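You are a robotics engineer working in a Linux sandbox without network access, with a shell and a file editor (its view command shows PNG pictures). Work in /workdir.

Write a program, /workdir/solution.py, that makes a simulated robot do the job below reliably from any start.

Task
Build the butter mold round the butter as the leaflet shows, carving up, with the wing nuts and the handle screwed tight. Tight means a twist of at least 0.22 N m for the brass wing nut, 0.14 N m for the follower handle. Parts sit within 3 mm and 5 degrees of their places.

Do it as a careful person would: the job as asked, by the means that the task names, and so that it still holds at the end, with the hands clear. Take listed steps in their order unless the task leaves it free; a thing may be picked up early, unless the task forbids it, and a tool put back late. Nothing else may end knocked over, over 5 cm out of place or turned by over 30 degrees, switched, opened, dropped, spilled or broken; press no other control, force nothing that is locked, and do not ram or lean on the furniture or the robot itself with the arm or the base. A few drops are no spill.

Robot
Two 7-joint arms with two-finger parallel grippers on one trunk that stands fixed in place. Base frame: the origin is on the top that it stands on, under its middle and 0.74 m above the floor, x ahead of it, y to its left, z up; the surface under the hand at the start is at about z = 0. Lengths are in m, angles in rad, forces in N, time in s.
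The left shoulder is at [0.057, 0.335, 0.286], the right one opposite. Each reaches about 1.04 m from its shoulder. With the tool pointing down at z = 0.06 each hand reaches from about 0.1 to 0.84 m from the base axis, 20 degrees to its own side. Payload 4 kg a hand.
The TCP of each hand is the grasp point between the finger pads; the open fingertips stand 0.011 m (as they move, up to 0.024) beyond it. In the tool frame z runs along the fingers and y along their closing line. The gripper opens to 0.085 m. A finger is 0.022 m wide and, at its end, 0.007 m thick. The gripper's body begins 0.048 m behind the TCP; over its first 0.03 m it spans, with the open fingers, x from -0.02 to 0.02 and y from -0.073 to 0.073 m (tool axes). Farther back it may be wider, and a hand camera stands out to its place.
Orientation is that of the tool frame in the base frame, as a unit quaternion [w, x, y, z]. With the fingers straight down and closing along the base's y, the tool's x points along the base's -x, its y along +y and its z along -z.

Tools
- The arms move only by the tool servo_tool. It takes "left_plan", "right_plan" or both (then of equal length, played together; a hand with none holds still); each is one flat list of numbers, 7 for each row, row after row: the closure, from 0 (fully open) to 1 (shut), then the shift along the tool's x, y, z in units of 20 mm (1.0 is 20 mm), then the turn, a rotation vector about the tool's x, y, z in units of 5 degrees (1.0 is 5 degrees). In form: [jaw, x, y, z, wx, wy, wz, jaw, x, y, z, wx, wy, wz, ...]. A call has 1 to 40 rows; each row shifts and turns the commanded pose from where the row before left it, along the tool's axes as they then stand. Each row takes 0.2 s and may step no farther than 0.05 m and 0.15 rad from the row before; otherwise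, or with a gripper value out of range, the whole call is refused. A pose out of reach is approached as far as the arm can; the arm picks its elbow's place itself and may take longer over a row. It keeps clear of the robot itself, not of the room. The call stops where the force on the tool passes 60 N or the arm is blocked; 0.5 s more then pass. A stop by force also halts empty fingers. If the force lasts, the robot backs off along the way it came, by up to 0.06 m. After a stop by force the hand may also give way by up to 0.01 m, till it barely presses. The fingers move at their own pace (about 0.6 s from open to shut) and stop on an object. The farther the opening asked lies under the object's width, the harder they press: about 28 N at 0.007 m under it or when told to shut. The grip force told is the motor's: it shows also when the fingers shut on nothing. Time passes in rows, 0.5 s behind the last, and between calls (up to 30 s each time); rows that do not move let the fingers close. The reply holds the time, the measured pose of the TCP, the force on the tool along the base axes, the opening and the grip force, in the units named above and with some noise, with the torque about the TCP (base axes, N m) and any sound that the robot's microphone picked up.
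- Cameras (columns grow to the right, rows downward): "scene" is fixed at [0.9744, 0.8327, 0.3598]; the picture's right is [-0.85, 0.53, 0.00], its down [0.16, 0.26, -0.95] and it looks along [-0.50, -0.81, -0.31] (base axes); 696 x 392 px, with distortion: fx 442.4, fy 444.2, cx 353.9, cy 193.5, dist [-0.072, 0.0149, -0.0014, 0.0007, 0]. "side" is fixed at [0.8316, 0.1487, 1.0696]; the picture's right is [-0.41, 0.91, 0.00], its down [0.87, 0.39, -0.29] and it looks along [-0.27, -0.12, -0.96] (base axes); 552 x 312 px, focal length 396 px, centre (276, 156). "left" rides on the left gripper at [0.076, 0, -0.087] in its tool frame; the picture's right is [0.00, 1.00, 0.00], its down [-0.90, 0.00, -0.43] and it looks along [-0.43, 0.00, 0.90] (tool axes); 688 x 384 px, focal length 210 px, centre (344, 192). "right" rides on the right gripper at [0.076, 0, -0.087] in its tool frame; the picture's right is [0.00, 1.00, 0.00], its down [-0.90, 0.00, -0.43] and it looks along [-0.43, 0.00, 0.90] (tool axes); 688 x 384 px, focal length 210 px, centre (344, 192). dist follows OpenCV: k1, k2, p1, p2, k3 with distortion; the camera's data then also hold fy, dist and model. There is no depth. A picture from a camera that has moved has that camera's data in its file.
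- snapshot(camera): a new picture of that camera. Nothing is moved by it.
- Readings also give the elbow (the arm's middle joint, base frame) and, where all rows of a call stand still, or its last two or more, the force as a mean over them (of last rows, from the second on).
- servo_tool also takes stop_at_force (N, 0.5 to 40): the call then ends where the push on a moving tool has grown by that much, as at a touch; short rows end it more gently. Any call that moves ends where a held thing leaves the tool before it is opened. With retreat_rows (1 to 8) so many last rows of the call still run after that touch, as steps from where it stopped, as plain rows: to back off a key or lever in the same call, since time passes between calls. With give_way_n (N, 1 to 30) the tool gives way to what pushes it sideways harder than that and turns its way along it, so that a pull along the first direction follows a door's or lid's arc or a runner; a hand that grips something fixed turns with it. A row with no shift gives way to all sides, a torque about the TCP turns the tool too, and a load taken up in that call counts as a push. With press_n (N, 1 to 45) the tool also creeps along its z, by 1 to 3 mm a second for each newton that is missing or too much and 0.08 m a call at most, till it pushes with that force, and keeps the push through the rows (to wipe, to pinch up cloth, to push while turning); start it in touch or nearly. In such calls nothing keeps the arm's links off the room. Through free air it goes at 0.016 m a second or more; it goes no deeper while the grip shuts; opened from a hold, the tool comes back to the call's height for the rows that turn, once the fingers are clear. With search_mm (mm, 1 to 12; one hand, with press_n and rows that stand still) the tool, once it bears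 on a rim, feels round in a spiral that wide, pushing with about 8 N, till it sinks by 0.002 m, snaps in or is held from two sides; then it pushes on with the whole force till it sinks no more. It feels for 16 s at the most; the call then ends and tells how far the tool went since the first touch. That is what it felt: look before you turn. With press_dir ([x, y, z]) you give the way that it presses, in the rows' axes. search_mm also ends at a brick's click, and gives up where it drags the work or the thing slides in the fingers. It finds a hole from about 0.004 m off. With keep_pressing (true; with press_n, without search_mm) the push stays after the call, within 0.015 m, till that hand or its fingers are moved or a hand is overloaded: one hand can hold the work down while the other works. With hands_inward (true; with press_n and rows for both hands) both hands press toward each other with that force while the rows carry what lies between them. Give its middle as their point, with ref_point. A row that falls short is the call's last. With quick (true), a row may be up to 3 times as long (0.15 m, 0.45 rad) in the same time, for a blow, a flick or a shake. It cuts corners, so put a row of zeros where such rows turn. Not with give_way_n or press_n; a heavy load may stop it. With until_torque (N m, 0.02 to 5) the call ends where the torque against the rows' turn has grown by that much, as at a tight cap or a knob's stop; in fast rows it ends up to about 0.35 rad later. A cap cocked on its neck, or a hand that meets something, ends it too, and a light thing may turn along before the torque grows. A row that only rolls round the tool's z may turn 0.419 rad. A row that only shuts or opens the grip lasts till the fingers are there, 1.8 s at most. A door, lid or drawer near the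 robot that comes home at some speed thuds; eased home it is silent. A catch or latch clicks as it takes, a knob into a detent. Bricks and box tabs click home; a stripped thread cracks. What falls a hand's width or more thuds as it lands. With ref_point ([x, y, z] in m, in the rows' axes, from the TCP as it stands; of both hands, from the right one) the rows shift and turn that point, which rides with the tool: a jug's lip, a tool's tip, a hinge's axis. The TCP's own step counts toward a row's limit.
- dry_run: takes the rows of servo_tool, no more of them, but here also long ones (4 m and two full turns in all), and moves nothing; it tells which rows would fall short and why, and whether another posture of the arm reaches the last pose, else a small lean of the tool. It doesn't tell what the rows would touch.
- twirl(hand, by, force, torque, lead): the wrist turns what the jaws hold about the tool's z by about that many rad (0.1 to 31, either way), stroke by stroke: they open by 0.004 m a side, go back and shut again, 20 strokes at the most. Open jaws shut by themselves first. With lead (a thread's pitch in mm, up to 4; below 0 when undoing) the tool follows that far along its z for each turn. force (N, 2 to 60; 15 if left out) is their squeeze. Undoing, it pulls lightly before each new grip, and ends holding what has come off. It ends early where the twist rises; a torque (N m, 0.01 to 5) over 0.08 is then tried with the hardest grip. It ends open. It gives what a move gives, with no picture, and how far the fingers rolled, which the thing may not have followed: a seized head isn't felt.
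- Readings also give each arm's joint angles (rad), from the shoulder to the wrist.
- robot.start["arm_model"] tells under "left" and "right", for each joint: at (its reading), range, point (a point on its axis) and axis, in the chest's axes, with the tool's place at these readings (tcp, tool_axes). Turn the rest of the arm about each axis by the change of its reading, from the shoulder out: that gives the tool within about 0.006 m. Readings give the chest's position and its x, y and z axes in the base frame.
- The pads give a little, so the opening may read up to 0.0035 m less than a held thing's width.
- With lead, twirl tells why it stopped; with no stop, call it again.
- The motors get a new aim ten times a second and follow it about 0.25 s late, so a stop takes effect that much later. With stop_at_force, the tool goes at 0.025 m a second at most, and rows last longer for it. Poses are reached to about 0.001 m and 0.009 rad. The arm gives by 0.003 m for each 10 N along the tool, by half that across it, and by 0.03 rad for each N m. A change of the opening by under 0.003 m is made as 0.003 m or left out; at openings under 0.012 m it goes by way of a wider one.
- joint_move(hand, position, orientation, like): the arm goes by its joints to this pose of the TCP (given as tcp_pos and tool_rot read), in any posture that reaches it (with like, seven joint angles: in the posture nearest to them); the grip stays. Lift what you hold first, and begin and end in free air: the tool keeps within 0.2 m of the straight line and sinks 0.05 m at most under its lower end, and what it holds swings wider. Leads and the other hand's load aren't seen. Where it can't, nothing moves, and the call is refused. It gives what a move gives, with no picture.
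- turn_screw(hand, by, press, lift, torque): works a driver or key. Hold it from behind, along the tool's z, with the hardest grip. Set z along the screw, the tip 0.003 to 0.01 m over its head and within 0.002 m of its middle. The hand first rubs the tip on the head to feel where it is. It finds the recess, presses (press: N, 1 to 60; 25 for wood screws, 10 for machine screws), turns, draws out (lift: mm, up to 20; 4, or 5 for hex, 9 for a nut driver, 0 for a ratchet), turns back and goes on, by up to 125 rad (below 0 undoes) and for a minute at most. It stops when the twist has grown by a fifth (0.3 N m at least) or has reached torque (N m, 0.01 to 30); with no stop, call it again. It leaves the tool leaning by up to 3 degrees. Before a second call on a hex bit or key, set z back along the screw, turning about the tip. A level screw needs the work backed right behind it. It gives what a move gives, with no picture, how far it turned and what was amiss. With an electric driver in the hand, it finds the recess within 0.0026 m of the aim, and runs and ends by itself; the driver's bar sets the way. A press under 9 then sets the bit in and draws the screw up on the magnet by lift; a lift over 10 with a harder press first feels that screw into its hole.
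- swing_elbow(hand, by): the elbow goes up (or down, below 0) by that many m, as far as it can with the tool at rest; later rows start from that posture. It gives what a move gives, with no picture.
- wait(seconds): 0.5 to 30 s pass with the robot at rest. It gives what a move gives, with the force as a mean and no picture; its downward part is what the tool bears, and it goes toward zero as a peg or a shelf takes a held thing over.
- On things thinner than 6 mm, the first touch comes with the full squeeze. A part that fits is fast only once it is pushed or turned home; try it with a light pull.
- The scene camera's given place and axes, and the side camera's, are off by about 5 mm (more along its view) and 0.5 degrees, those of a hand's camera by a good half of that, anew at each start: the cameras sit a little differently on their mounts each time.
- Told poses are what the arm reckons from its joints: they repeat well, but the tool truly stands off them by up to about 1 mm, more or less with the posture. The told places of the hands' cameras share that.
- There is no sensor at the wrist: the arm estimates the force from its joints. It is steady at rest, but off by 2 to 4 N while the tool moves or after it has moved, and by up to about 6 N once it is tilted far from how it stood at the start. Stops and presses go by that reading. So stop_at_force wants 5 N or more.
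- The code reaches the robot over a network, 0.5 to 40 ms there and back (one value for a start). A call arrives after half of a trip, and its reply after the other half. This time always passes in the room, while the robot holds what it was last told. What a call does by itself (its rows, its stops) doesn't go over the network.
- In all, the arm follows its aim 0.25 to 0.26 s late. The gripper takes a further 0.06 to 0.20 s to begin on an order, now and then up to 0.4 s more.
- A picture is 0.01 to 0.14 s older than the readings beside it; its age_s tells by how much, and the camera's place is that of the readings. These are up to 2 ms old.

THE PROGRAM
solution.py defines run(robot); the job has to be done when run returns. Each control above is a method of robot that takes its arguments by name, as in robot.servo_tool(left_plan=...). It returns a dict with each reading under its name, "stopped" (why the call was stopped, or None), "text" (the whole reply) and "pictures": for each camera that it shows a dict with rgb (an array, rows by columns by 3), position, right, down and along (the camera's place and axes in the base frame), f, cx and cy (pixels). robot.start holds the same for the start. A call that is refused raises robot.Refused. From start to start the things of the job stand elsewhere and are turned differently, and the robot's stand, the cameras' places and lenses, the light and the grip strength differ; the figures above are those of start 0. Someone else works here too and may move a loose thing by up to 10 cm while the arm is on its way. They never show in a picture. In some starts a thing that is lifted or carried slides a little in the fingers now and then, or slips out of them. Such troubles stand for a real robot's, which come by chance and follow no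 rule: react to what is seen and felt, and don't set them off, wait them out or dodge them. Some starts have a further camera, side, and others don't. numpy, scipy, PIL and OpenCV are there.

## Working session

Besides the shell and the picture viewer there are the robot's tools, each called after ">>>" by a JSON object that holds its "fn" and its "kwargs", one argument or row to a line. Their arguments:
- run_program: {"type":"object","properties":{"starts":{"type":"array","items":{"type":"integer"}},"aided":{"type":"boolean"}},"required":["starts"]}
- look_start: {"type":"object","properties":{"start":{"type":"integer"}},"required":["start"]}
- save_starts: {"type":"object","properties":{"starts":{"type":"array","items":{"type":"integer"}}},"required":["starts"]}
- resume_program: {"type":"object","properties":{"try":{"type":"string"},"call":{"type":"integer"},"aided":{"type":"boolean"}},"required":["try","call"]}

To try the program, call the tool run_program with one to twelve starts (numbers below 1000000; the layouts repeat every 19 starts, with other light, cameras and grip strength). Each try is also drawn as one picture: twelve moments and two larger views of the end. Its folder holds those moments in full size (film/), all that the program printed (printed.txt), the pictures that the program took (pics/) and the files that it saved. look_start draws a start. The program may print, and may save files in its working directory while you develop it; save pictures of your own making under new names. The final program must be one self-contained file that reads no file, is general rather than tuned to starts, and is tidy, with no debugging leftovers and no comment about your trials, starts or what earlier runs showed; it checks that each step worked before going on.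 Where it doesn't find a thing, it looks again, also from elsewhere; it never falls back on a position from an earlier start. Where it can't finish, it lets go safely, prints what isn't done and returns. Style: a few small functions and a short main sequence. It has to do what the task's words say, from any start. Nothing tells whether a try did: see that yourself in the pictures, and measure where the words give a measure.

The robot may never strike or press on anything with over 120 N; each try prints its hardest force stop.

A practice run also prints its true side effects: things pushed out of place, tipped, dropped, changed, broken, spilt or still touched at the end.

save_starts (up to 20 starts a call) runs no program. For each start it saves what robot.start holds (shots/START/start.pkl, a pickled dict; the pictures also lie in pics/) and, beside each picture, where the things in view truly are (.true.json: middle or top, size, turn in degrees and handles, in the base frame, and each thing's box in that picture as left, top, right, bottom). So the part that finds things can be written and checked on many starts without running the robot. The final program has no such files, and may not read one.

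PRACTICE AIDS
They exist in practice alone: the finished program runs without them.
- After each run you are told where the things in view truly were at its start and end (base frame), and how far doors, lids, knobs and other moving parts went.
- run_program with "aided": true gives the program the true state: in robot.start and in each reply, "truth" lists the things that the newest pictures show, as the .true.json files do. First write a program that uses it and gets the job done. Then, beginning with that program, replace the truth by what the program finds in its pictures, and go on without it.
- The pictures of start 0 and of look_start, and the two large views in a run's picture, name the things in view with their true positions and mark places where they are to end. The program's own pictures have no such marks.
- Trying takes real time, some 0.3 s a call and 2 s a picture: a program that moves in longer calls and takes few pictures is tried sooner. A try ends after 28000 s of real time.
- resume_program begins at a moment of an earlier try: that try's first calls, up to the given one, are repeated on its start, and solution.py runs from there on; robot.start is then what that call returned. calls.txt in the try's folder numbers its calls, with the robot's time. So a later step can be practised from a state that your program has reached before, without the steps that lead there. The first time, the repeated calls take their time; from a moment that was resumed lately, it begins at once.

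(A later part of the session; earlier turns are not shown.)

>>> {"fn": "run_program", "kwargs": {
  "starts": [400,401,402,403,404,405,406,407,408,409,410,411]
}}

```text
start 400: the program ran to its end; ended at 1255 s after 739 calls; force stops 0; side effects: none; picture: runs/044_start400/film.png
truly, at the start (base frame, m): mold base middle [0.49, -0.017, 0.062], turned 179.0 degrees; carved plate middle [0.385, 0.175, 0.018], turned 90.0 degrees; butter block middle [0.568, -0.347, 0.03], turned 90.0 degrees; side board middle [0.368, -0.348, 0.046], turned 90.0 degrees; end board middle [0.483, -0.407, 0.039], turned 90.0 degrees; yoke middle [0.425, 0.282, 0.02], turned 90.0 degrees; side board middle [0.423, -0.347, 0.046], turned 90.0 degrees; end board middle [0.483, -0.287, 0.039], turned 90.0 degrees; yoke middle [0.442, 0.367, 0.018], turned -161.0 degrees; follower board middle [0.48, 0.175, 0.025], turned 90.0 degrees; brass wing nut middle [0.58, 0.145, 0.014], turned 90.0 degrees; brass wing nut middle [0.548, 0.235, 0.012], turned 144.0 degrees; follower handle middle [0.604, 0.394, 0.015], turned 19.0 degrees; enamel tray middle [0.485, 0.23, 0.008], turned 90.0 degrees; butter mold leaflet middle [0.194, -0.041, 0.133], turned 91.0 degrees; enamel tray middle [0.478, -0.347, 0.01], turned 90.0 degrees
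truly, at the end (base frame, m): mold base middle [0.491, -0.019, 0.062], turned 178.0 degrees; carved plate middle [0.49, -0.019, 0.036], turned 178.0 degrees; butter block middle [0.491, -0.02, 0.068], turned 178.0 degrees; side board middle [0.492, 0.016, 0.058], turned 178.0 degrees; end board middle [0.424, -0.017, 0.065], turned 89.0 degrees; yoke middle [0.574, -0.022, 0.1], turned -2.0 degrees; side board middle [0.49, -0.054, 0.058], turned -2.0 degrees; end board middle [0.557, -0.021, 0.065], turned 89.0 degrees; yoke middle [0.407, -0.017, 0.1], turned 178.0 degrees; follower board middle [0.49, -0.019, 0.107], turned 177.0 degrees; brass wing nut middle [0.574, -0.022, 0.126], turned -158.0 degrees; brass wing nut middle [0.408, -0.016, 0.126], turned 5.0 degrees; follower handle middle [0.49, -0.019, 0.137], turned -86.0 degrees; enamel tray middle [0.478, -0.347, 0.01], turned 90.0 degrees; enamel tray middle [0.485, 0.23, 0.008], turned 90.0 degrees; yellow t-shirt middle [0.163, -0.537, 0.034], its own corners (two of the hem, then the upper outer ends) [[0.163, -0.467, 0.002], [0.163, -0.524, 0.001], [0.069, -0.565, 0.001], [0.245, -0.477, 0.005]], the middle of its top edge [0.158, -0.628, 0.002], 21% lying open
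The wing nut is tight at 0.36 N m.
The wing nut is tight at 0.37 N m.
The handle is tight at 0.27 N m.
The mold is built and screwed tight.

start 401: the program ran to its end; ended at 1223 s after 690 calls; force stops 0; side effects: none; picture: runs/044_start401/film.png
truly, at the start (base frame, m): mold base middle [0.428, -0.068, 0.062], turned 25.0 degrees; carved plate middle [0.385, 0.175, 0.018], turned 90.0 degrees; butter block middle [0.586, -0.36, 0.03], turned 86.0 degrees; side board middle [0.386, -0.346, 0.046], turned 86.0 degrees; end board middle [0.497, -0.414, 0.039], turned 86.0 degrees; yoke middle [0.407, 0.322, 0.02], turned -65.0 degrees; side board middle [0.441, -0.35, 0.046], turned 86.0 degrees; end board middle [0.505, -0.294, 0.039], turned 86.0 degrees; yoke middle [0.534, 0.391, 0.018], turned 41.0 degrees; follower board middle [0.48, 0.175, 0.025], turned 90.0 degrees; brass wing nut middle [0.58, 0.145, 0.014], turned 90.0 degrees; brass wing nut middle [0.542, 0.261, 0.012], turned 77.0 degrees; follower handle middle [0.4, 0.446, 0.015], turned -36.0 degrees; enamel tray middle [0.485, 0.23, 0.008], turned 90.0 degrees; butter mold leaflet middle [0.193, -0.062, 0.133], turned 89.0 degrees; enamel tray middle [0.496, -0.354, 0.01], turned 86.0 degrees
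truly, at the end (base frame, m): mold base middle [0.428, -0.068, 0.062], turned 25.0 degrees; carved plate middle [0.427, -0.068, 0.036], turned -155.0 degrees; butter block middle [0.429, -0.068, 0.068], turned -155.0 degrees; side board middle [0.443, -0.1, 0.058], turned 25.0 degrees; end board middle [0.368, -0.097, 0.065], turned 114.0 degrees; yoke middle [0.504, -0.034, 0.1], turned -155.0 degrees; side board middle [0.414, -0.036, 0.058], turned -155.0 degrees; end board middle [0.489, -0.04, 0.065], turned 114.0 degrees; yoke middle [0.353, -0.103, 0.1], turned 25.0 degrees; follower board middle [0.428, -0.068, 0.107], turned 24.0 degrees; brass wing nut middle [0.504, -0.033, 0.126], turned -155.0 degrees; brass wing nut middle [0.353, -0.103, 0.126], turned 2.0 degrees; follower handle middle [0.428, -0.068, 0.137], turned -30.0 degrees; enamel tray middle [0.496, -0.354, 0.01], turned 86.0 degrees; enamel tray middle [0.484, 0.228, 0.008], turned 90.0 degrees; yellow t-shirt middle [0.163, -0.537, 0.034], its own corners (two of the hem, then the upper outer ends) [[0.163, -0.467, 0.002], [0.163, -0.524, 0.001], [0.069, -0.565, 0.001], [0.245, -0.477, 0.005]], the middle of its top edge [0.158, -0.628, 0.002], 21% lying open
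The wing nut is tight at 0.35 N m.
The wing nut is tight at 0.36 N m.
The handle is tight at 0.29 N m.
The mold is built and screwed tight.

start 402: the program ran to its end; ended at 1273 s after 734 calls; force stops 0; side effects: none; picture: runs/044_start402/film.png
truly, at the start (base frame, m): mold base middle [0.479, 0.004, 0.062], turned 155.0 degrees; carved plate middle [0.435, 0.225, 0.018], turned 90.0 degrees; butter block middle [0.636, -0.333, 0.03], turned -167.0 degrees; side board middle [0.437, -0.304, 0.046], turned 96.0 degrees; end board middle [0.557, -0.352, 0.039], turned 96.0 degrees; yoke middle [0.475, 0.332, 0.02], turned 90.0 degrees; side board middle [0.491, -0.299, 0.046], turned 96.0 degrees; end board middle [0.545, -0.233, 0.039], turned 96.0 degrees; yoke middle [0.445, 0.449, 0.018], turned -174.0 degrees; follower board middle [0.53, 0.225, 0.025], turned 90.0 degrees; brass wing nut middle [0.63, 0.195, 0.014], turned 90.0 degrees; brass wing nut middle [0.629, 0.346, 0.012], turned -17.0 degrees; follower handle middle [0.533, 0.454, 0.015], turned 111.0 degrees; enamel tray middle [0.535, 0.28, 0.008], turned 90.0 degrees; enamel tray middle [0.546, -0.293, 0.01], turned 96.0 degrees; butter mold leaflet middle [0.232, -0.045, 0.133], turned 94.0 degrees
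truly, at the end (base frame, m): mold base middle [0.48, 0.003, 0.062], turned 154.0 degrees; carved plate middle [0.48, 0.003, 0.036], turned 154.0 degrees; butter block middle [0.479, 0.003, 0.068], turned 154.0 degrees; side board middle [0.464, -0.028, 0.058], turned -26.0 degrees; end board middle [0.539, -0.025, 0.065], turned 64.0 degrees; yoke middle [0.404, 0.039, 0.1], turned -25.0 degrees; side board middle [0.495, 0.034, 0.058], turned 154.0 degrees; end board middle [0.419, 0.032, 0.065], turned -116.0 degrees; yoke middle [0.554, -0.033, 0.1], turned -26.0 degrees; follower board middle [0.479, 0.003, 0.107], turned 153.0 degrees; brass wing nut middle [0.405, 0.039, 0.126], turned -154.0 degrees; brass wing nut middle [0.554, -0.033, 0.126], turned 21.0 degrees; follower handle middle [0.479, 0.003, 0.137], turned -105.0 degrees; enamel tray middle [0.546, -0.293, 0.01], turned 96.0 degrees; enamel tray middle [0.535, 0.28, 0.008], turned 90.0 degrees; yellow t-shirt middle [0.213, -0.486, 0.034], its own corners (two of the hem, then the upper outer ends) [[0.213, -0.417, 0.002], [0.213, -0.474, 0.001], [0.12, -0.515, 0.001], [0.295, -0.427, 0.005]], the middle of its top edge [0.208, -0.577, 0.002], 21% lying open
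Setback: the right arm stopped in row 3 (right hand): the held thing left the tool; the commanded pose is now the measured one.
The wing nut is tight at 0.35 N m.
The wing nut is tight at 0.37 N m.
The handle is tight at 0.29 N m.
The mold is built and screwed tight.

start 403: the program ran to its end; ended at 1375 s after 755 calls; force stops 0; side effects: none; picture: runs/044_start403/film.png
truly, at the start (base frame, m): mold base middle [0.429, -0.049, 0.062], turned -28.0 degrees; carved plate middle [0.385, 0.175, 0.018], turned 90.0 degrees; butter block middle [0.541, -0.404, 0.03], turned -95.0 degrees; side board middle [0.368, -0.359, 0.046], turned 94.0 degrees; end board middle [0.487, -0.412, 0.039], turned 94.0 degrees; yoke middle [0.407, 0.27, 0.02], turned -106.0 degrees; side board middle [0.423, -0.356, 0.046], turned 94.0 degrees; end board middle [0.479, -0.293, 0.039], turned 94.0 degrees; yoke middle [0.424, 0.365, 0.018], turned -15.0 degrees; follower board middle [0.48, 0.175, 0.025], turned 90.0 degrees; brass wing nut middle [0.58, 0.145, 0.014], turned 90.0 degrees; brass wing nut middle [0.548, 0.259, 0.011], turned -23.0 degrees; follower handle middle [0.512, 0.338, 0.019], turned -47.0 degrees; enamel tray middle [0.485, 0.23, 0.008], turned 90.0 degrees; enamel tray middle [0.478, -0.353, 0.01], turned 94.0 degrees; butter mold leaflet middle [0.181, -0.041, 0.133], turned 89.0 degrees
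truly, at the end (base frame, m): mold base middle [0.429, -0.05, 0.062], turned -29.0 degrees; carved plate middle [0.43, -0.051, 0.036], turned -29.0 degrees; butter block middle [0.43, -0.05, 0.068], turned -28.0 degrees; side board middle [0.412, -0.081, 0.058], turned -28.0 degrees; end board middle [0.488, -0.083, 0.065], turned 61.0 degrees; yoke middle [0.356, -0.01, 0.1], turned -28.0 degrees; side board middle [0.446, -0.019, 0.058], turned 152.0 degrees; end board middle [0.371, -0.017, 0.065], turned -119.0 degrees; yoke middle [0.502, -0.089, 0.1], turned 152.0 degrees; follower board middle [0.428, -0.05, 0.107], turned 151.0 degrees; brass wing nut middle [0.356, -0.01, 0.126], turned -171.0 degrees; brass wing nut middle [0.502, -0.09, 0.126], turned 13.0 degrees; follower handle middle [0.428, -0.05, 0.137], turned -132.0 degrees; enamel tray middle [0.478, -0.353, 0.01], turned 94.0 degrees; enamel tray middle [0.485, 0.23, 0.008], turned 90.0 degrees; yellow t-shirt middle [0.163, -0.537, 0.034], its own corners (two of the hem, then the upper outer ends) [[0.163, -0.467, 0.002], [0.163, -0.524, 0.001], [0.069, -0.565, 0.001], [0.245, -0.477, 0.005]], the middle of its top edge [0.158, -0.628, 0.002], 21% lying open
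Setback: the right arm stopped in row 3 (right hand): the held thing left the tool; the commanded pose is now the measured one.
The wing nut is tight at 0.34 N m.
The wing nut is tight at 0.37 N m.
The handle is tight at 0.27 N m.
The mold is built and screwed tight.

start 404: the program ran to its end; ended at 1361 s after 751 calls; force stops 0; side effects: none; picture: runs/044_start404/film.png
truly, at the start (base frame, m): mold base middle [0.467, -0.061, 0.062], turned 79.0 degrees; carved plate middle [0.435, 0.175, 0.018], turned 90.0 degrees; butter block middle [0.625, -0.35, 0.03], turned 90.0 degrees; side board middle [0.425, -0.35, 0.046], turned 90.0 degrees; end board middle [0.54, -0.41, 0.039], turned 90.0 degrees; yoke middle [0.48, 0.343, 0.018], turned -152.0 degrees; side board middle [0.48, -0.35, 0.046], turned 90.0 degrees; end board middle [0.54, -0.29, 0.039], turned 90.0 degrees; yoke middle [0.573, 0.391, 0.018], turned -165.0 degrees; follower board middle [0.53, 0.175, 0.025], turned 90.0 degrees; brass wing nut middle [0.63, 0.145, 0.014], turned 90.0 degrees; brass wing nut middle [0.63, 0.215, 0.014], turned 90.0 degrees; follower handle middle [0.599, 0.271, 0.019], turned 100.0 degrees; enamel tray middle [0.535, -0.35, 0.01], turned 90.0 degrees; enamel tray middle [0.535, 0.23, 0.008], turned 90.0 degrees; butter mold leaflet middle [0.246, -0.047, 0.133], turned 86.0 degrees
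truly, at the end (base frame, m): mold base middle [0.465, -0.062, 0.062], turned 74.0 degrees; carved plate middle [0.466, -0.061, 0.036], turned -106.0 degrees; butter block middle [0.465, -0.062, 0.068], turned 73.0 degrees; side board middle [0.432, -0.051, 0.058], turned -106.0 degrees; end board middle [0.445, -0.126, 0.065], turned 163.0 degrees; yoke middle [0.489, 0.019, 0.1], turned -106.0 degrees; side board middle [0.5, -0.071, 0.058], turned 74.0 degrees; end board middle [0.483, 0.004, 0.065], turned 165.0 degrees; yoke middle [0.444, -0.141, 0.1], turned -106.0 degrees; follower board middle [0.466, -0.06, 0.107], turned 73.0 degrees; brass wing nut middle [0.488, 0.018, 0.126], turned -160.0 degrees; brass wing nut middle [0.443, -0.141, 0.126], turned -175.0 degrees; follower handle middle [0.466, -0.06, 0.137], turned -122.0 degrees; enamel tray middle [0.535, -0.35, 0.01], turned 90.0 degrees; enamel tray middle [0.535, 0.23, 0.008], turned 90.0 degrees; yellow t-shirt middle [0.213, -0.537, 0.034], its own corners (two of the hem, then the upper outer ends) [[0.213, -0.467, 0.002], [0.213, -0.524, 0.001], [0.119, -0.565, 0.001], [0.295, -0.477, 0.005]], the middle of its top edge [0.208, -0.628, 0.002], 21% lying open
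The wing nut is tight at 0.35 N m.
The wing nut is tight at 0.37 N m.
The handle is tight at 0.25 N m.
The mold is built and screwed tight.

start 405: the program ran to its end; ended at 1454 s after 661 calls; force stops 0; side effects: none; picture: runs/044_start405/film.png
truly, at the start (base frame, m): mold base middle [0.491, -0.012, 0.062], turned 44.0 degrees; carved plate middle [0.45, 0.215, 0.018], turned 92.0 degrees; butter block middle [0.638, -0.26, 0.03], turned -76.0 degrees; side board middle [0.433, -0.296, 0.046], turned 89.0 degrees; end board middle [0.547, -0.357, 0.039], turned 89.0 degrees; yoke middle [0.486, 0.323, 0.02], turned 92.0 degrees; side board middle [0.488, -0.296, 0.046], turned 89.0 degrees; end board middle [0.548, -0.237, 0.039], turned 89.0 degrees; yoke middle [0.478, 0.448, 0.016], turned 99.0 degrees; follower board middle [0.545, 0.218, 0.025], turned 92.0 degrees; brass wing nut middle [0.646, 0.192, 0.014], turned 92.0 degrees; brass wing nut middle [0.597, 0.247, 0.012], turned 78.0 degrees; follower handle middle [0.639, 0.39, 0.019], turned 165.0 degrees; butter mold leaflet middle [0.23, 0.006, 0.133], turned 99.0 degrees; enamel tray middle [0.543, -0.297, 0.01], turned 89.0 degrees; enamel tray middle [0.548, 0.273, 0.008], turned 92.0 degrees
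truly, at the end (base frame, m): mold base middle [0.492, -0.012, 0.062], turned 44.0 degrees; carved plate middle [0.492, -0.012, 0.036], turned 44.0 degrees; butter block middle [0.492, -0.012, 0.068], turned 44.0 degrees; side board middle [0.467, 0.013, 0.058], turned -136.0 degrees; end board middle [0.444, -0.058, 0.065], turned 135.0 degrees; yoke middle [0.551, 0.046, 0.1], turned 45.0 degrees; side board middle [0.516, -0.036, 0.058], turned 44.0 degrees; end board middle [0.542, 0.032, 0.065], turned 135.0 degrees; yoke middle [0.432, -0.07, 0.1], turned 44.0 degrees; follower board middle [0.534, 0.215, 0.025], turned 90.0 degrees; brass wing nut middle [0.551, 0.046, 0.126], turned -143.0 degrees; brass wing nut middle [0.663, 0.133, 0.015], turned 90.0 degrees; follower handle middle [0.634, 0.383, 0.02], turned 163.0 degrees; enamel tray middle [0.542, -0.297, 0.01], turned 89.0 degrees; enamel tray middle [0.538, 0.271, 0.008], turned 89.0 degrees; yellow t-shirt middle [0.213, -0.486, 0.034], its own corners (two of the hem, then the upper outer ends) [[0.213, -0.417, 0.002], [0.213, -0.474, 0.001], [0.12, -0.515, 0.001], [0.295, -0.427, 0.005]], the middle of its top edge [0.208, -0.577, 0.002], 21% lying open
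The wing nut is tight at 0.37 N m.
Setback: the left arm stopped in row 20 (left hand): the held thing left the tool; the commanded pose is now the measured one.
Setback: the fingers did not close on the wing nut.
Setback: the fingers did not close on the wing nut.
Setback: the fingers did not close on the wing nut.
Setback: the fingers did not close on the wing nut.
Setback: the fingers did not close on the wing nut.
Setback: the fingers did not close on the wing nut.
Setback: the fingers did not close on the wing nut.
Not done: the wing nut could not be added; no wing nut added; no follower added; no handle added.

start 406: the program ran to its end; ended at 1382 s after 774 calls; force stops 0; side effects: none; picture: runs/044_start406/film.png
truly, at the start (base frame, m): mold base middle [0.484, -0.059, 0.062], turned -99.0 degrees; carved plate middle [0.458, 0.172, 0.018], turned 94.0 degrees; butter block middle [0.593, -0.412, 0.03], turned -91.0 degrees; side board middle [0.425, -0.35, 0.046], turned 90.0 degrees; end board middle [0.54, -0.41, 0.039], turned 90.0 degrees; yoke middle [0.49, 0.282, 0.02], turned 94.0 degrees; side board middle [0.48, -0.35, 0.046], turned 90.0 degrees; end board middle [0.54, -0.29, 0.039], turned 90.0 degrees; yoke middle [0.563, 0.377, 0.018], turned 113.0 degrees; follower board middle [0.552, 0.179, 0.025], turned 94.0 degrees; brass wing nut middle [0.654, 0.156, 0.014], turned 94.0 degrees; brass wing nut middle [0.644, 0.248, 0.012], turned 142.0 degrees; follower handle middle [0.638, 0.201, 0.019], turned -82.0 degrees; enamel tray middle [0.535, -0.35, 0.01], turned 90.0 degrees; butter mold leaflet middle [0.25, -0.087, 0.133], turned 96.0 degrees; enamel tray middle [0.554, 0.234, 0.008], turned 94.0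 degrees
truly, at the end (base frame, m): mold base middle [0.485, -0.059, 0.062], turned -100.0 degrees; carved plate middle [0.486, -0.059, 0.036], turned 80.0 degrees; butter block middle [0.486, -0.058, 0.068], turned 80.0 degrees; side board middle [0.451, -0.053, 0.058], turned -99.0 degrees; end board middle [0.476, -0.125, 0.065], turned 171.0 degrees; yoke middle [0.5, 0.024, 0.1], turned 80.0 degrees; side board middle [0.52, -0.064, 0.058], turned 80.0 degrees; end board middle [0.496, 0.007, 0.065], turned 170.0 degrees; yoke middle [0.472, -0.14, 0.1], turned 80.0 degrees; follower board middle [0.485, -0.06, 0.107], turned 79.0 degrees; brass wing nut middle [0.499, 0.023, 0.126], turned -153.0 degrees; brass wing nut middle [0.471, -0.141, 0.126], turned 8.0 degrees; follower handle middle [0.485, -0.06, 0.137], turned -124.0 degrees; enamel tray middle [0.535, -0.35, 0.01], turned 90.0 degrees; enamel tray middle [0.554, 0.233, 0.008], turned 94.0 degrees; yellow t-shirt middle [0.213, -0.537, 0.034], its own corners (two of the hem, then the upper outer ends) [[0.213, -0.467, 0.002], [0.213, -0.524, 0.001], [0.119, -0.565, 0.001], [0.295, -0.477, 0.005]], the middle of its top edge [0.208, -0.628, 0.002], 21% lying open
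The wing nut is tight at 0.35 N m.
Setback: the fingers did not close on the wing nut.
The wing nut is tight at 0.37 N m.
The handle is tight at 0.32 N m.
The mold is built and screwed tight.

start 407: the program ran to its end; ended at 830 s after 479 calls; force stops 0; side effects: none; picture: runs/044_start407/film.png
truly, at the start (base frame, m): mold base middle [0.51, 0.0, 0.062], turned 27.0 degrees; carved plate middle [0.435, 0.225, 0.018], turned 90.0 degrees; butter block middle [0.643, -0.306, 0.03], turned 87.0 degrees; side board middle [0.444, -0.294, 0.046], turned 87.0 degrees; end board middle [0.555, -0.361, 0.039], turned 87.0 degrees; yoke middle [0.475, 0.332, 0.02], turned 90.0 degrees; side board middle [0.499, -0.297, 0.046], turned 87.0 degrees; end board middle [0.562, -0.241, 0.039], turned 87.0 degrees; yoke middle [0.516, 0.449, 0.016], turned -77.0 degrees; follower board middle [0.53, 0.225, 0.025], turned 90.0 degrees; brass wing nut middle [0.63, 0.195, 0.014], turned 90.0 degrees; brass wing nut middle [0.631, 0.418, 0.015], turned -45.0 degrees; follower handle middle [0.595, 0.33, 0.019], turned 48.0 degrees; butter mold leaflet middle [0.245, -0.04, 0.133], turned 88.0 degrees; enamel tray middle [0.535, 0.28, 0.008], turned 90.0 degrees; enamel tray middle [0.554, -0.301, 0.01], turned 87.0 degrees
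truly, at the end (base frame, m): mold base middle [0.51, 0.001, 0.062], turned 27.0 degrees; carved plate middle [0.509, 0.001, 0.036], turned -154.0 degrees; butter block middle [0.51, 0.001, 0.068], turned -154.0 degrees; side board middle [0.495, 0.032, 0.058], turned -153.0 degrees; end board middle [0.451, -0.029, 0.065], turned 117.0 degrees; yoke middle [0.585, 0.038, 0.1], turned 27.0 degrees; side board middle [0.526, -0.031, 0.058], turned 27.0 degrees; end board middle [0.57, 0.03, 0.065], turned 117.0 degrees; yoke middle [0.436, -0.037, 0.1], turned -153.0 degrees; follower board middle [0.53, 0.225, 0.025], turned 90.0 degrees; brass wing nut middle [0.585, 0.038, 0.126], turned -151.0 degrees; brass wing nut middle [0.631, 0.418, 0.015], turned -45.0 degrees; follower handle middle [0.598, 0.327, 0.019], turned -20.0 degrees; enamel tray middle [0.553, -0.301, 0.01], turned 87.0 degrees; enamel tray middle [0.535, 0.28, 0.008], turned 90.0 degrees; yellow t-shirt middle [0.213, -0.487, 0.034], its own corners (two of the hem, then the upper outer ends) [[0.213, -0.417, 0.002], [0.213, -0.474, 0.001], [0.119, -0.515, 0.001], [0.295, -0.427, 0.005]], the middle of its top edge [0.208, -0.578, 0.002], 21% lying open
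The wing nut is tight at 0.35 N m.
Setback: the wing nut is wedged in the tray's rim.
Setback: the wing nut is wedged in the tray's rim.
Setback: the wing nut is wedged in the tray's rim.
Setback: the wing nut is wedged in the tray's rim.
Setback: the wing nut is wedged in the tray's rim.
Setback: the wing nut is wedged in the tray's rim.
Setback: the wing nut is wedged in the tray's rim.
Setback: the wing nut is wedged in the tray's rim.
Not done: the wing nut could not be added; no wing nut added; no follower added; no handle added.

start 408: the program ran to its end; ended at 1198 s after 693 calls; force stops 0; side effects: none; picture: runs/044_start408/film.png
truly, at the start (base frame, m): mold base middle [0.498, -0.028, 0.062], turned -7.0 degrees; carved plate middle [0.435, 0.225, 0.018], turned 90.0 degrees; butter block middle [0.655, -0.262, 0.03], turned 105.0 degrees; side board middle [0.454, -0.286, 0.046], turned 88.0 degrees; end board middle [0.567, -0.35, 0.039], turned 88.0 degrees; yoke middle [0.632, 0.438, 0.018], turned 25.0 degrees; side board middle [0.509, -0.288, 0.046], turned 88.0 degrees; end board middle [0.57, -0.23, 0.039], turned 88.0 degrees; yoke middle [0.481, 0.365, 0.02], turned -97.0 degrees; follower board middle [0.53, 0.225, 0.025], turned 90.0 degrees; brass wing nut middle [0.63, 0.195, 0.014], turned 90.0 degrees; brass wing nut middle [0.564, 0.435, 0.008], turned 164.0 degrees; follower handle middle [0.594, 0.281, 0.019], turned -61.0 degrees; enamel tray middle [0.535, 0.28, 0.008], turned 90.0 degrees; butter mold leaflet middle [0.23, -0.049, 0.133], turned 90.0 degrees; enamel tray middle [0.564, -0.289, 0.01], turned 88.0 degrees
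truly, at the end (base frame, m): mold base middle [0.499, -0.029, 0.062], turned -8.0 degrees; carved plate middle [0.499, -0.029, 0.036], turned 172.0 degrees; butter block middle [0.499, -0.029, 0.068], turned 172.0 degrees; side board middle [0.495, -0.063, 0.058], turned -8.0 degrees; end board middle [0.565, -0.038, 0.065], turned 83.0 degrees; yoke middle [0.58, -0.04, 0.1], turned -7.0 degrees; side board middle [0.504, 0.006, 0.058], turned 172.0 degrees; end board middle [0.433, -0.02, 0.065], turned 83.0 degrees; yoke middle [0.416, -0.018, 0.1], turned 173.0 degrees; follower board middle [0.498, -0.029, 0.107], turned 171.0 degrees; brass wing nut middle [0.417, -0.018, 0.126], turned -171.0 degrees; brass wing nut middle [0.581, -0.04, 0.126], turned 20.0 degrees; follower handle middle [0.498, -0.029, 0.137], turned -78.0 degrees; enamel tray middle [0.563, -0.289, 0.01], turned 88.0 degrees; enamel tray middle [0.538, 0.278, 0.008], turned 89.0 degrees; yellow t-shirt middle [0.213, -0.486, 0.034], its own corners (two of the hem, then the upper outer ends) [[0.213, -0.417, 0.002], [0.213, -0.474, 0.001], [0.12, -0.515, 0.001], [0.295, -0.427, 0.005]], the middle of its top edge [0.208, -0.577, 0.002], 21% lying open
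The wing nut is tight at 0.37 N m.
The wing nut is tight at 0.36 N m.
The handle is tight at 0.28 N m.
The mold is built and screwed tight.

start 409: the program ran to its end; ended at 1468 s after 820 calls; force stops 0; side effects: none; picture: runs/044_start409/film.png
truly, at the start (base frame, m): mold base middle [0.431, -0.038, 0.062], turned -152.0 degrees; carved plate middle [0.392, 0.174, 0.018], turned 90.0 degrees; butter block middle [0.58, -0.377, 0.03], turned -93.0 degrees; side board middle [0.379, -0.344, 0.046], turned 89.0 degrees; end board middle [0.493, -0.406, 0.039], turned 89.0 degrees; yoke middle [0.545, 0.243, 0.02], turned -3.0 degrees; side board middle [0.434, -0.345, 0.046], turned 89.0 degrees; end board middle [0.495, -0.286, 0.039], turned 89.0 degrees; yoke middle [0.513, 0.381, 0.018], turned -179.0 degrees; follower board middle [0.487, 0.174, 0.025], turned 90.0 degrees; brass wing nut middle [0.587, 0.144, 0.014], turned 90.0 degrees; brass wing nut middle [0.441, 0.281, 0.012], turned 153.0 degrees; follower handle middle [0.404, 0.394, 0.015], turned 171.0 degrees; enamel tray middle [0.492, 0.229, 0.008], turned 90.0 degrees; enamel tray middle [0.489, -0.346, 0.01], turned 89.0 degrees; butter mold leaflet middle [0.182, -0.065, 0.133], turned 90.0 degrees
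truly, at the end (base frame, m): mold base middle [0.431, -0.04, 0.062], turned -152.0 degrees; carved plate middle [0.431, -0.04, 0.036], turned -152.0 degrees; butter block middle [0.431, -0.04, 0.068], turned 28.0 degrees; side board middle [0.415, -0.009, 0.058], turned -152.0 degrees; end board middle [0.372, -0.071, 0.065], turned 118.0 degrees; yoke middle [0.505, -0.001, 0.1], turned -151.0 degrees; side board middle [0.447, -0.071, 0.058], turned 28.0 degrees; end board middle [0.49, -0.007, 0.065], turned 119.0 degrees; yoke middle [0.359, -0.079, 0.1], turned -152.0 degrees; follower board middle [0.432, -0.04, 0.107], turned 27.0 degrees; brass wing nut middle [0.504, -0.001, 0.126], turned -152.0 degrees; brass wing nut middle [0.358, -0.079, 0.126], turned -3.0 degrees; follower handle middle [0.432, -0.04, 0.137], turned -95.0 degrees; enamel tray middle [0.489, -0.346, 0.01], turned 89.0 degrees; enamel tray middle [0.493, 0.229, 0.008], turned 90.0 degrees; yellow t-shirt middle [0.163, -0.536, 0.034], its own corners (two of the hem, then the upper outer ends) [[0.163, -0.467, 0.002], [0.163, -0.524, 0.001], [0.07, -0.565, 0.001], [0.245, -0.477, 0.005]], the middle of its top edge [0.158, -0.627, 0.002], 21% lying open
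Setback: the fingers did not close on the yoke.
The wing nut is tight at 0.35 N m.
The wing nut is tight at 0.40 N m.
The handle is tight at 0.32 N m.
The mold is built and screwed tight.

start 410: the program ran to its end; ended at 1758 s after 935 calls; force stops 0; side effects: none; picture: runs/044_start410/film.png
truly, at the start (base frame, m): mold base middle [0.542, -0.081, 0.062], turned -26.0 degrees; carved plate middle [0.435, 0.125, 0.018], turned 90.0 degrees; butter block middle [0.635, -0.366, 0.03], turned 99.0 degrees; side board middle [0.437, -0.397, 0.046], turned 99.0 degrees; end board middle [0.56, -0.438, 0.039], turned 99.0 degrees; yoke middle [0.475, 0.232, 0.02], turned 90.0 degrees; side board middle [0.491, -0.388, 0.046], turned 99.0 degrees; end board middle [0.542, -0.32, 0.039], turned 99.0 degrees; yoke middle [0.595, 0.293, 0.02], turned 79.0 degrees; follower board middle [0.53, 0.125, 0.025], turned 90.0 degrees; brass wing nut middle [0.63, 0.095, 0.014], turned 90.0 degrees; brass wing nut middle [0.511, 0.347, 0.008], turned 88.0 degrees; follower handle middle [0.602, 0.185, 0.019], turned 68.0 degrees; enamel tray middle [0.535, 0.18, 0.008], turned 90.0 degrees; enamel tray middle [0.546, -0.38, 0.01], turned 99.0 degrees; butter mold leaflet middle [0.241, -0.106, 0.133], turned 93.0 degrees
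truly, at the end (base frame, m): mold base middle [0.543, -0.083, 0.062], turned -27.0 degrees; carved plate middle [0.543, -0.082, 0.036], turned 153.0 degrees; butter block middle [0.544, -0.083, 0.068], turned 153.0 degrees; side board middle [0.527, -0.114, 0.058], turned -27.0 degrees; end board middle [0.602, -0.113, 0.065], turned 63.0 degrees; yoke middle [0.469, -0.045, 0.1], turned -26.0 degrees; side board middle [0.559, -0.051, 0.058], turned 153.0 degrees; end board middle [0.483, -0.053, 0.065], turned 64.0 degrees; yoke middle [0.616, -0.119, 0.1], turned -26.0 degrees; follower board middle [0.543, -0.082, 0.107], turned 152.0 degrees; brass wing nut middle [0.469, -0.045, 0.126], turned -153.0 degrees; brass wing nut middle [0.617, -0.12, 0.126], turned -102.0 degrees; follower handle middle [0.543, -0.082, 0.137], turned -66.0 degrees; enamel tray middle [0.546, -0.38, 0.01], turned 99.0 degrees; yellow t-shirt middle [0.213, -0.587, 0.034], its own corners (two of the hem, then the upper outer ends) [[0.213, -0.517, 0.002], [0.213, -0.574, 0.001], [0.119, -0.615, 0.001], [0.295, -0.527, 0.005]], the middle of its top edge [0.207, -0.678, 0.002], 21% lying open; enamel tray middle [0.536, 0.179, 0.008], turned 90.0 degrees
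Setback: the side board is not in its seat.
Setback: the right arm stopped in row 5 (right hand): the held thing left the tool; the commanded pose is now the measured one.
Setback: the left arm stopped in row 1 (left hand): the held thing left the tool; the commanded pose is now the measured one.
Setback: the left arm stopped in row 2 (left hand): the held thing left the tool; the commanded pose is now the measured one.
The wing nut is tight at 0.33 N m.
The wing nut is tight at 0.37 N m.
The handle is tight at 0.32 N m.
The mold is built and screwed tight.

start 411: the program ran to its end; ended at 1223 s after 714 calls; force stops 0; side effects: none; picture: runs/044_start411/film.png
truly, at the start (base frame, m): mold base middle [0.557, -0.011, 0.062], turned 30.0 degrees; carved plate middle [0.435, 0.225, 0.018], turned 90.0 degrees; butter block middle [0.647, -0.285, 0.03], turned 93.0 degrees; side board middle [0.447, -0.295, 0.046], turned 93.0 degrees; end board middle [0.565, -0.349, 0.039], turned 93.0 degrees; yoke middle [0.475, 0.332, 0.02], turned 90.0 degrees; side board middle [0.502, -0.292, 0.046], turned 93.0 degrees; end board middle [0.559, -0.229, 0.039], turned 93.0 degrees; yoke middle [0.565, 0.442, 0.018], turned -165.0 degrees; follower board middle [0.53, 0.225, 0.025], turned 90.0 degrees; brass wing nut middle [0.63, 0.195, 0.014], turned 90.0 degrees; brass wing nut middle [0.506, 0.393, 0.012], turned -172.0 degrees; follower handle middle [0.624, 0.26, 0.019], turned 0.0 degrees; enamel tray middle [0.557, -0.289, 0.01], turned 93.0 degrees; butter mold leaflet middle [0.229, -0.002, 0.133], turned 86.0 degrees; enamel tray middle [0.535, 0.28, 0.008], turned 90.0 degrees
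truly, at the end (base frame, m): mold base middle [0.558, -0.012, 0.062], turned 30.0 degrees; carved plate middle [0.558, -0.012, 0.036], turned -150.0 degrees; butter block middle [0.559, -0.011, 0.068], turned -150.0 degrees; side board middle [0.541, 0.019, 0.058], turned -150.0 degrees; end board middle [0.5, -0.045, 0.065], turned 119.0 degrees; yoke middle [0.63, 0.029, 0.1], turned 30.0 degrees; side board middle [0.576, -0.042, 0.058], turned 30.0 degrees; end board middle [0.617, 0.02, 0.065], turned 119.0 degrees; yoke middle [0.487, -0.053, 0.1], turned -150.0 degrees; follower board middle [0.559, -0.012, 0.107], turned -151.0 degrees; brass wing nut middle [0.63, 0.029, 0.126], turned 24.0 degrees; brass wing nut middle [0.486, -0.053, 0.126], turned 17.0 degrees; follower handle middle [0.559, -0.012, 0.137], turned -130.0 degrees; enamel tray middle [0.557, -0.289, 0.01], turned 93.0 degrees; enamel tray middle [0.536, 0.28, 0.008], turned 90.0 degrees; yellow t-shirt middle [0.213, -0.487, 0.034], its own corners (two of the hem, then the upper outer ends) [[0.213, -0.417, 0.002], [0.213, -0.474, 0.001], [0.119, -0.515, 0.001], [0.295, -0.427, 0.005]], the middle of its top edge [0.208, -0.578, 0.002], 21% lying open
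The wing nut is tight at 0.38 N m.
The wing nut is tight at 0.37 N m.
The handle is tight at 0.29 N m.
The mold is built and screwed tight.
```

```bash
cd /workdir; ls runs/044_start405; ls runs/044_start405/pics | wc -l; ls runs/044_start405/pics | sed -n '1,400p' | grep png | tr '\n' ' ' | cut -c1-2500; cat runs/044_start405/printed.txt | head -3
```

```text
calls.txt
film
film.png
pics
printed.txt
solution.py
284
000_left.png 000_right.png 000_scene.png 000_side.png 005_left.png 008_left.png 012_left.png 015_left.png 020_right.png 024_right.png 027_right.png 031_right.png 035_right.png 039_right.png 042_right.png 046_right.png 052_left.png 055_left.png 059_left.png 063_left.png 067_left.png 071_left.png 075_left.png 083_left.png 086_left.png 095_left.png 100_right.png 104_right.png 107_right.png 118_right.png 121_right.png 130_right.png 133_right.png 137_right.png 140_right.png 148_right.png 151_right.png 168_right.png 171_right.png 175_right.png 178_right.png 186_right.png 189_right.png 206_right.png 209_right.png 212_right.png 216_right.png 223_right.png 226_right.png 242_right.png 246_right.png 249_right.png 252_right.png 260_right.png 263_right.png 279_right.png 288_right.png 293_left.png 296_left.png 299_left.png 306_left.png 315_left.png 318_left.png 321_left.png 325_left.png 332_left.png 339_left.png 343_left.png 346_left.png 349_left.png 357_left.png 442_left.png 445_left.png 448_left.png 451_left.png 460_left.png 466_left.png 469_left.png 472_left.png 475_left.png 478_left.png 482_left.png 485_left.png 488_left.png 497_left.png 501_left.png 504_left.png 507_left.png 510_left.png 514_left.png 517_left.png 520_left.png 529_left.png 532_left.png 536_left.png 539_left.png 542_left.png 545_left.png 549_left.png 552_left.png 560_left.png 563_left.png 566_left.png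 569_left.png 572_left.png 576_left.png 579_left.png 582_left.png 591_left.png 594_left.png 597_left.png 601_left.png 604_left.png 607_left.png 610_left.png 614_left.png 617_left.png 620_left.png 623_left.png 627_right.png 630_right.png 633_right.png 636_right.png 641_left.png 644_left.png 647_left.png 655_left.png 658_left.png 661_left.png 664_left.png 667_left.png 671_left.png 674_left.png 677_left.png 686_left.png 689_left.png 692_left.png 695_left.png 698_left.png 702_left.png 705_left.png 708_left.png 
The wing nut is tight at 0.37 N m.
Setback: the left arm stopped in row 20 (left hand): the held thing left the tool; the commanded pose is now the measured one.
Setback: the fingers did not close on the wing nut.
```

View /workdir/runs/044_start405/film.png

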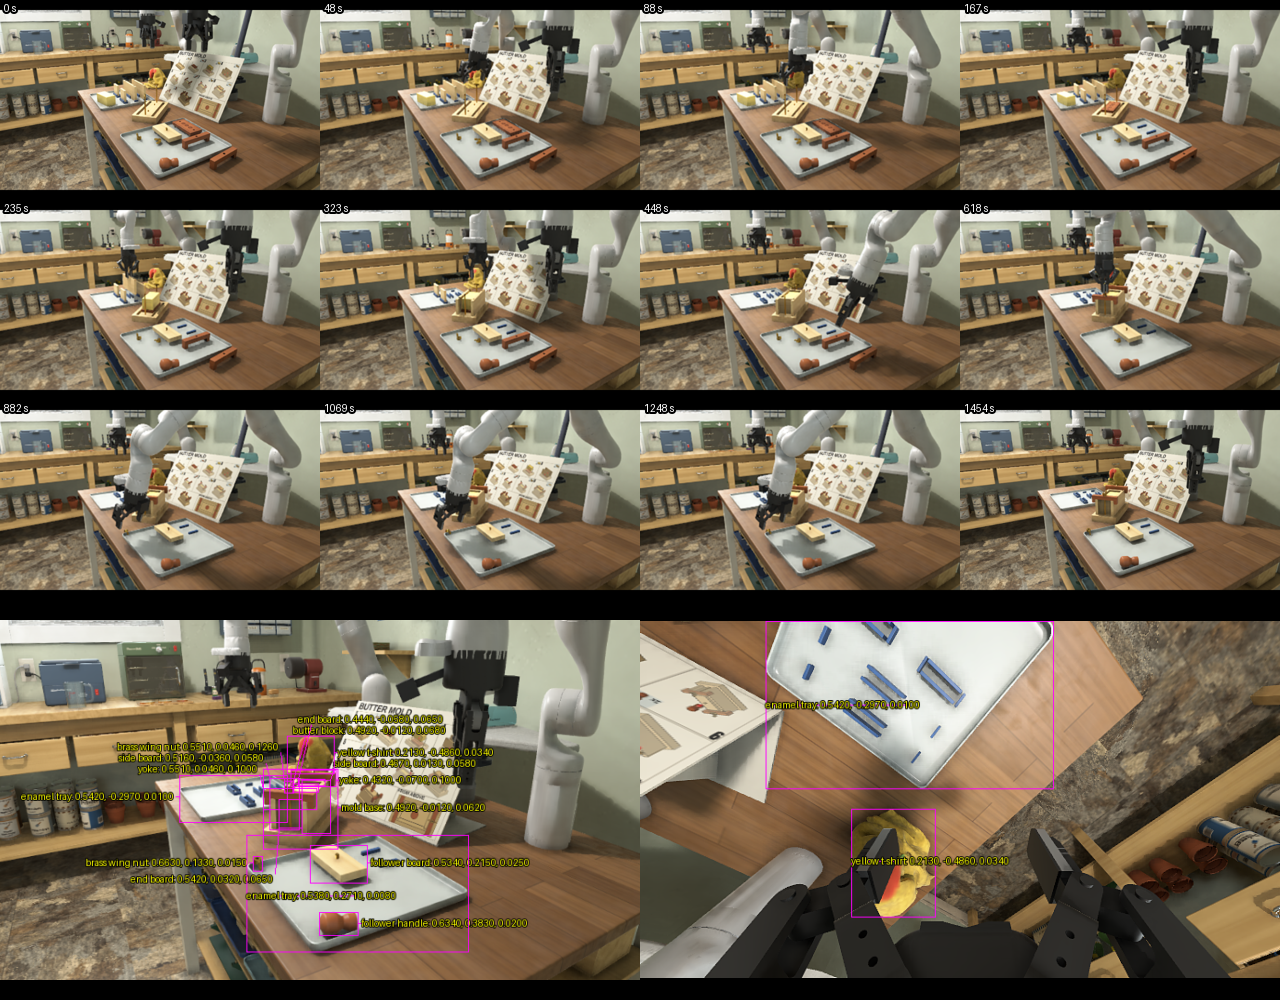

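```bash
cd /workdir; md5sum solution.py /tmp/final_v1.py; wc -l src/*.py solution.py; ls runs | tail -15
```

```text
3f766152485afdddf01654a8eceff14b  solution.py
3f766152485afdddf01654a8eceff14b  /tmp/final_v1.py
   182 src/a_geometry.py
   514 src/b_vision.py
   199 src/c_arm.py
   241 src/d_bench.py
   644 src/e_steps.py
  1765 solution.py
  3545 total
041_start141
042_start141
043_start141
044_start400
044_start401
044_start402
044_start403
044_start404
044_start405
044_start406
044_start407
044_start408
044_start409
044_start410
044_start411
```

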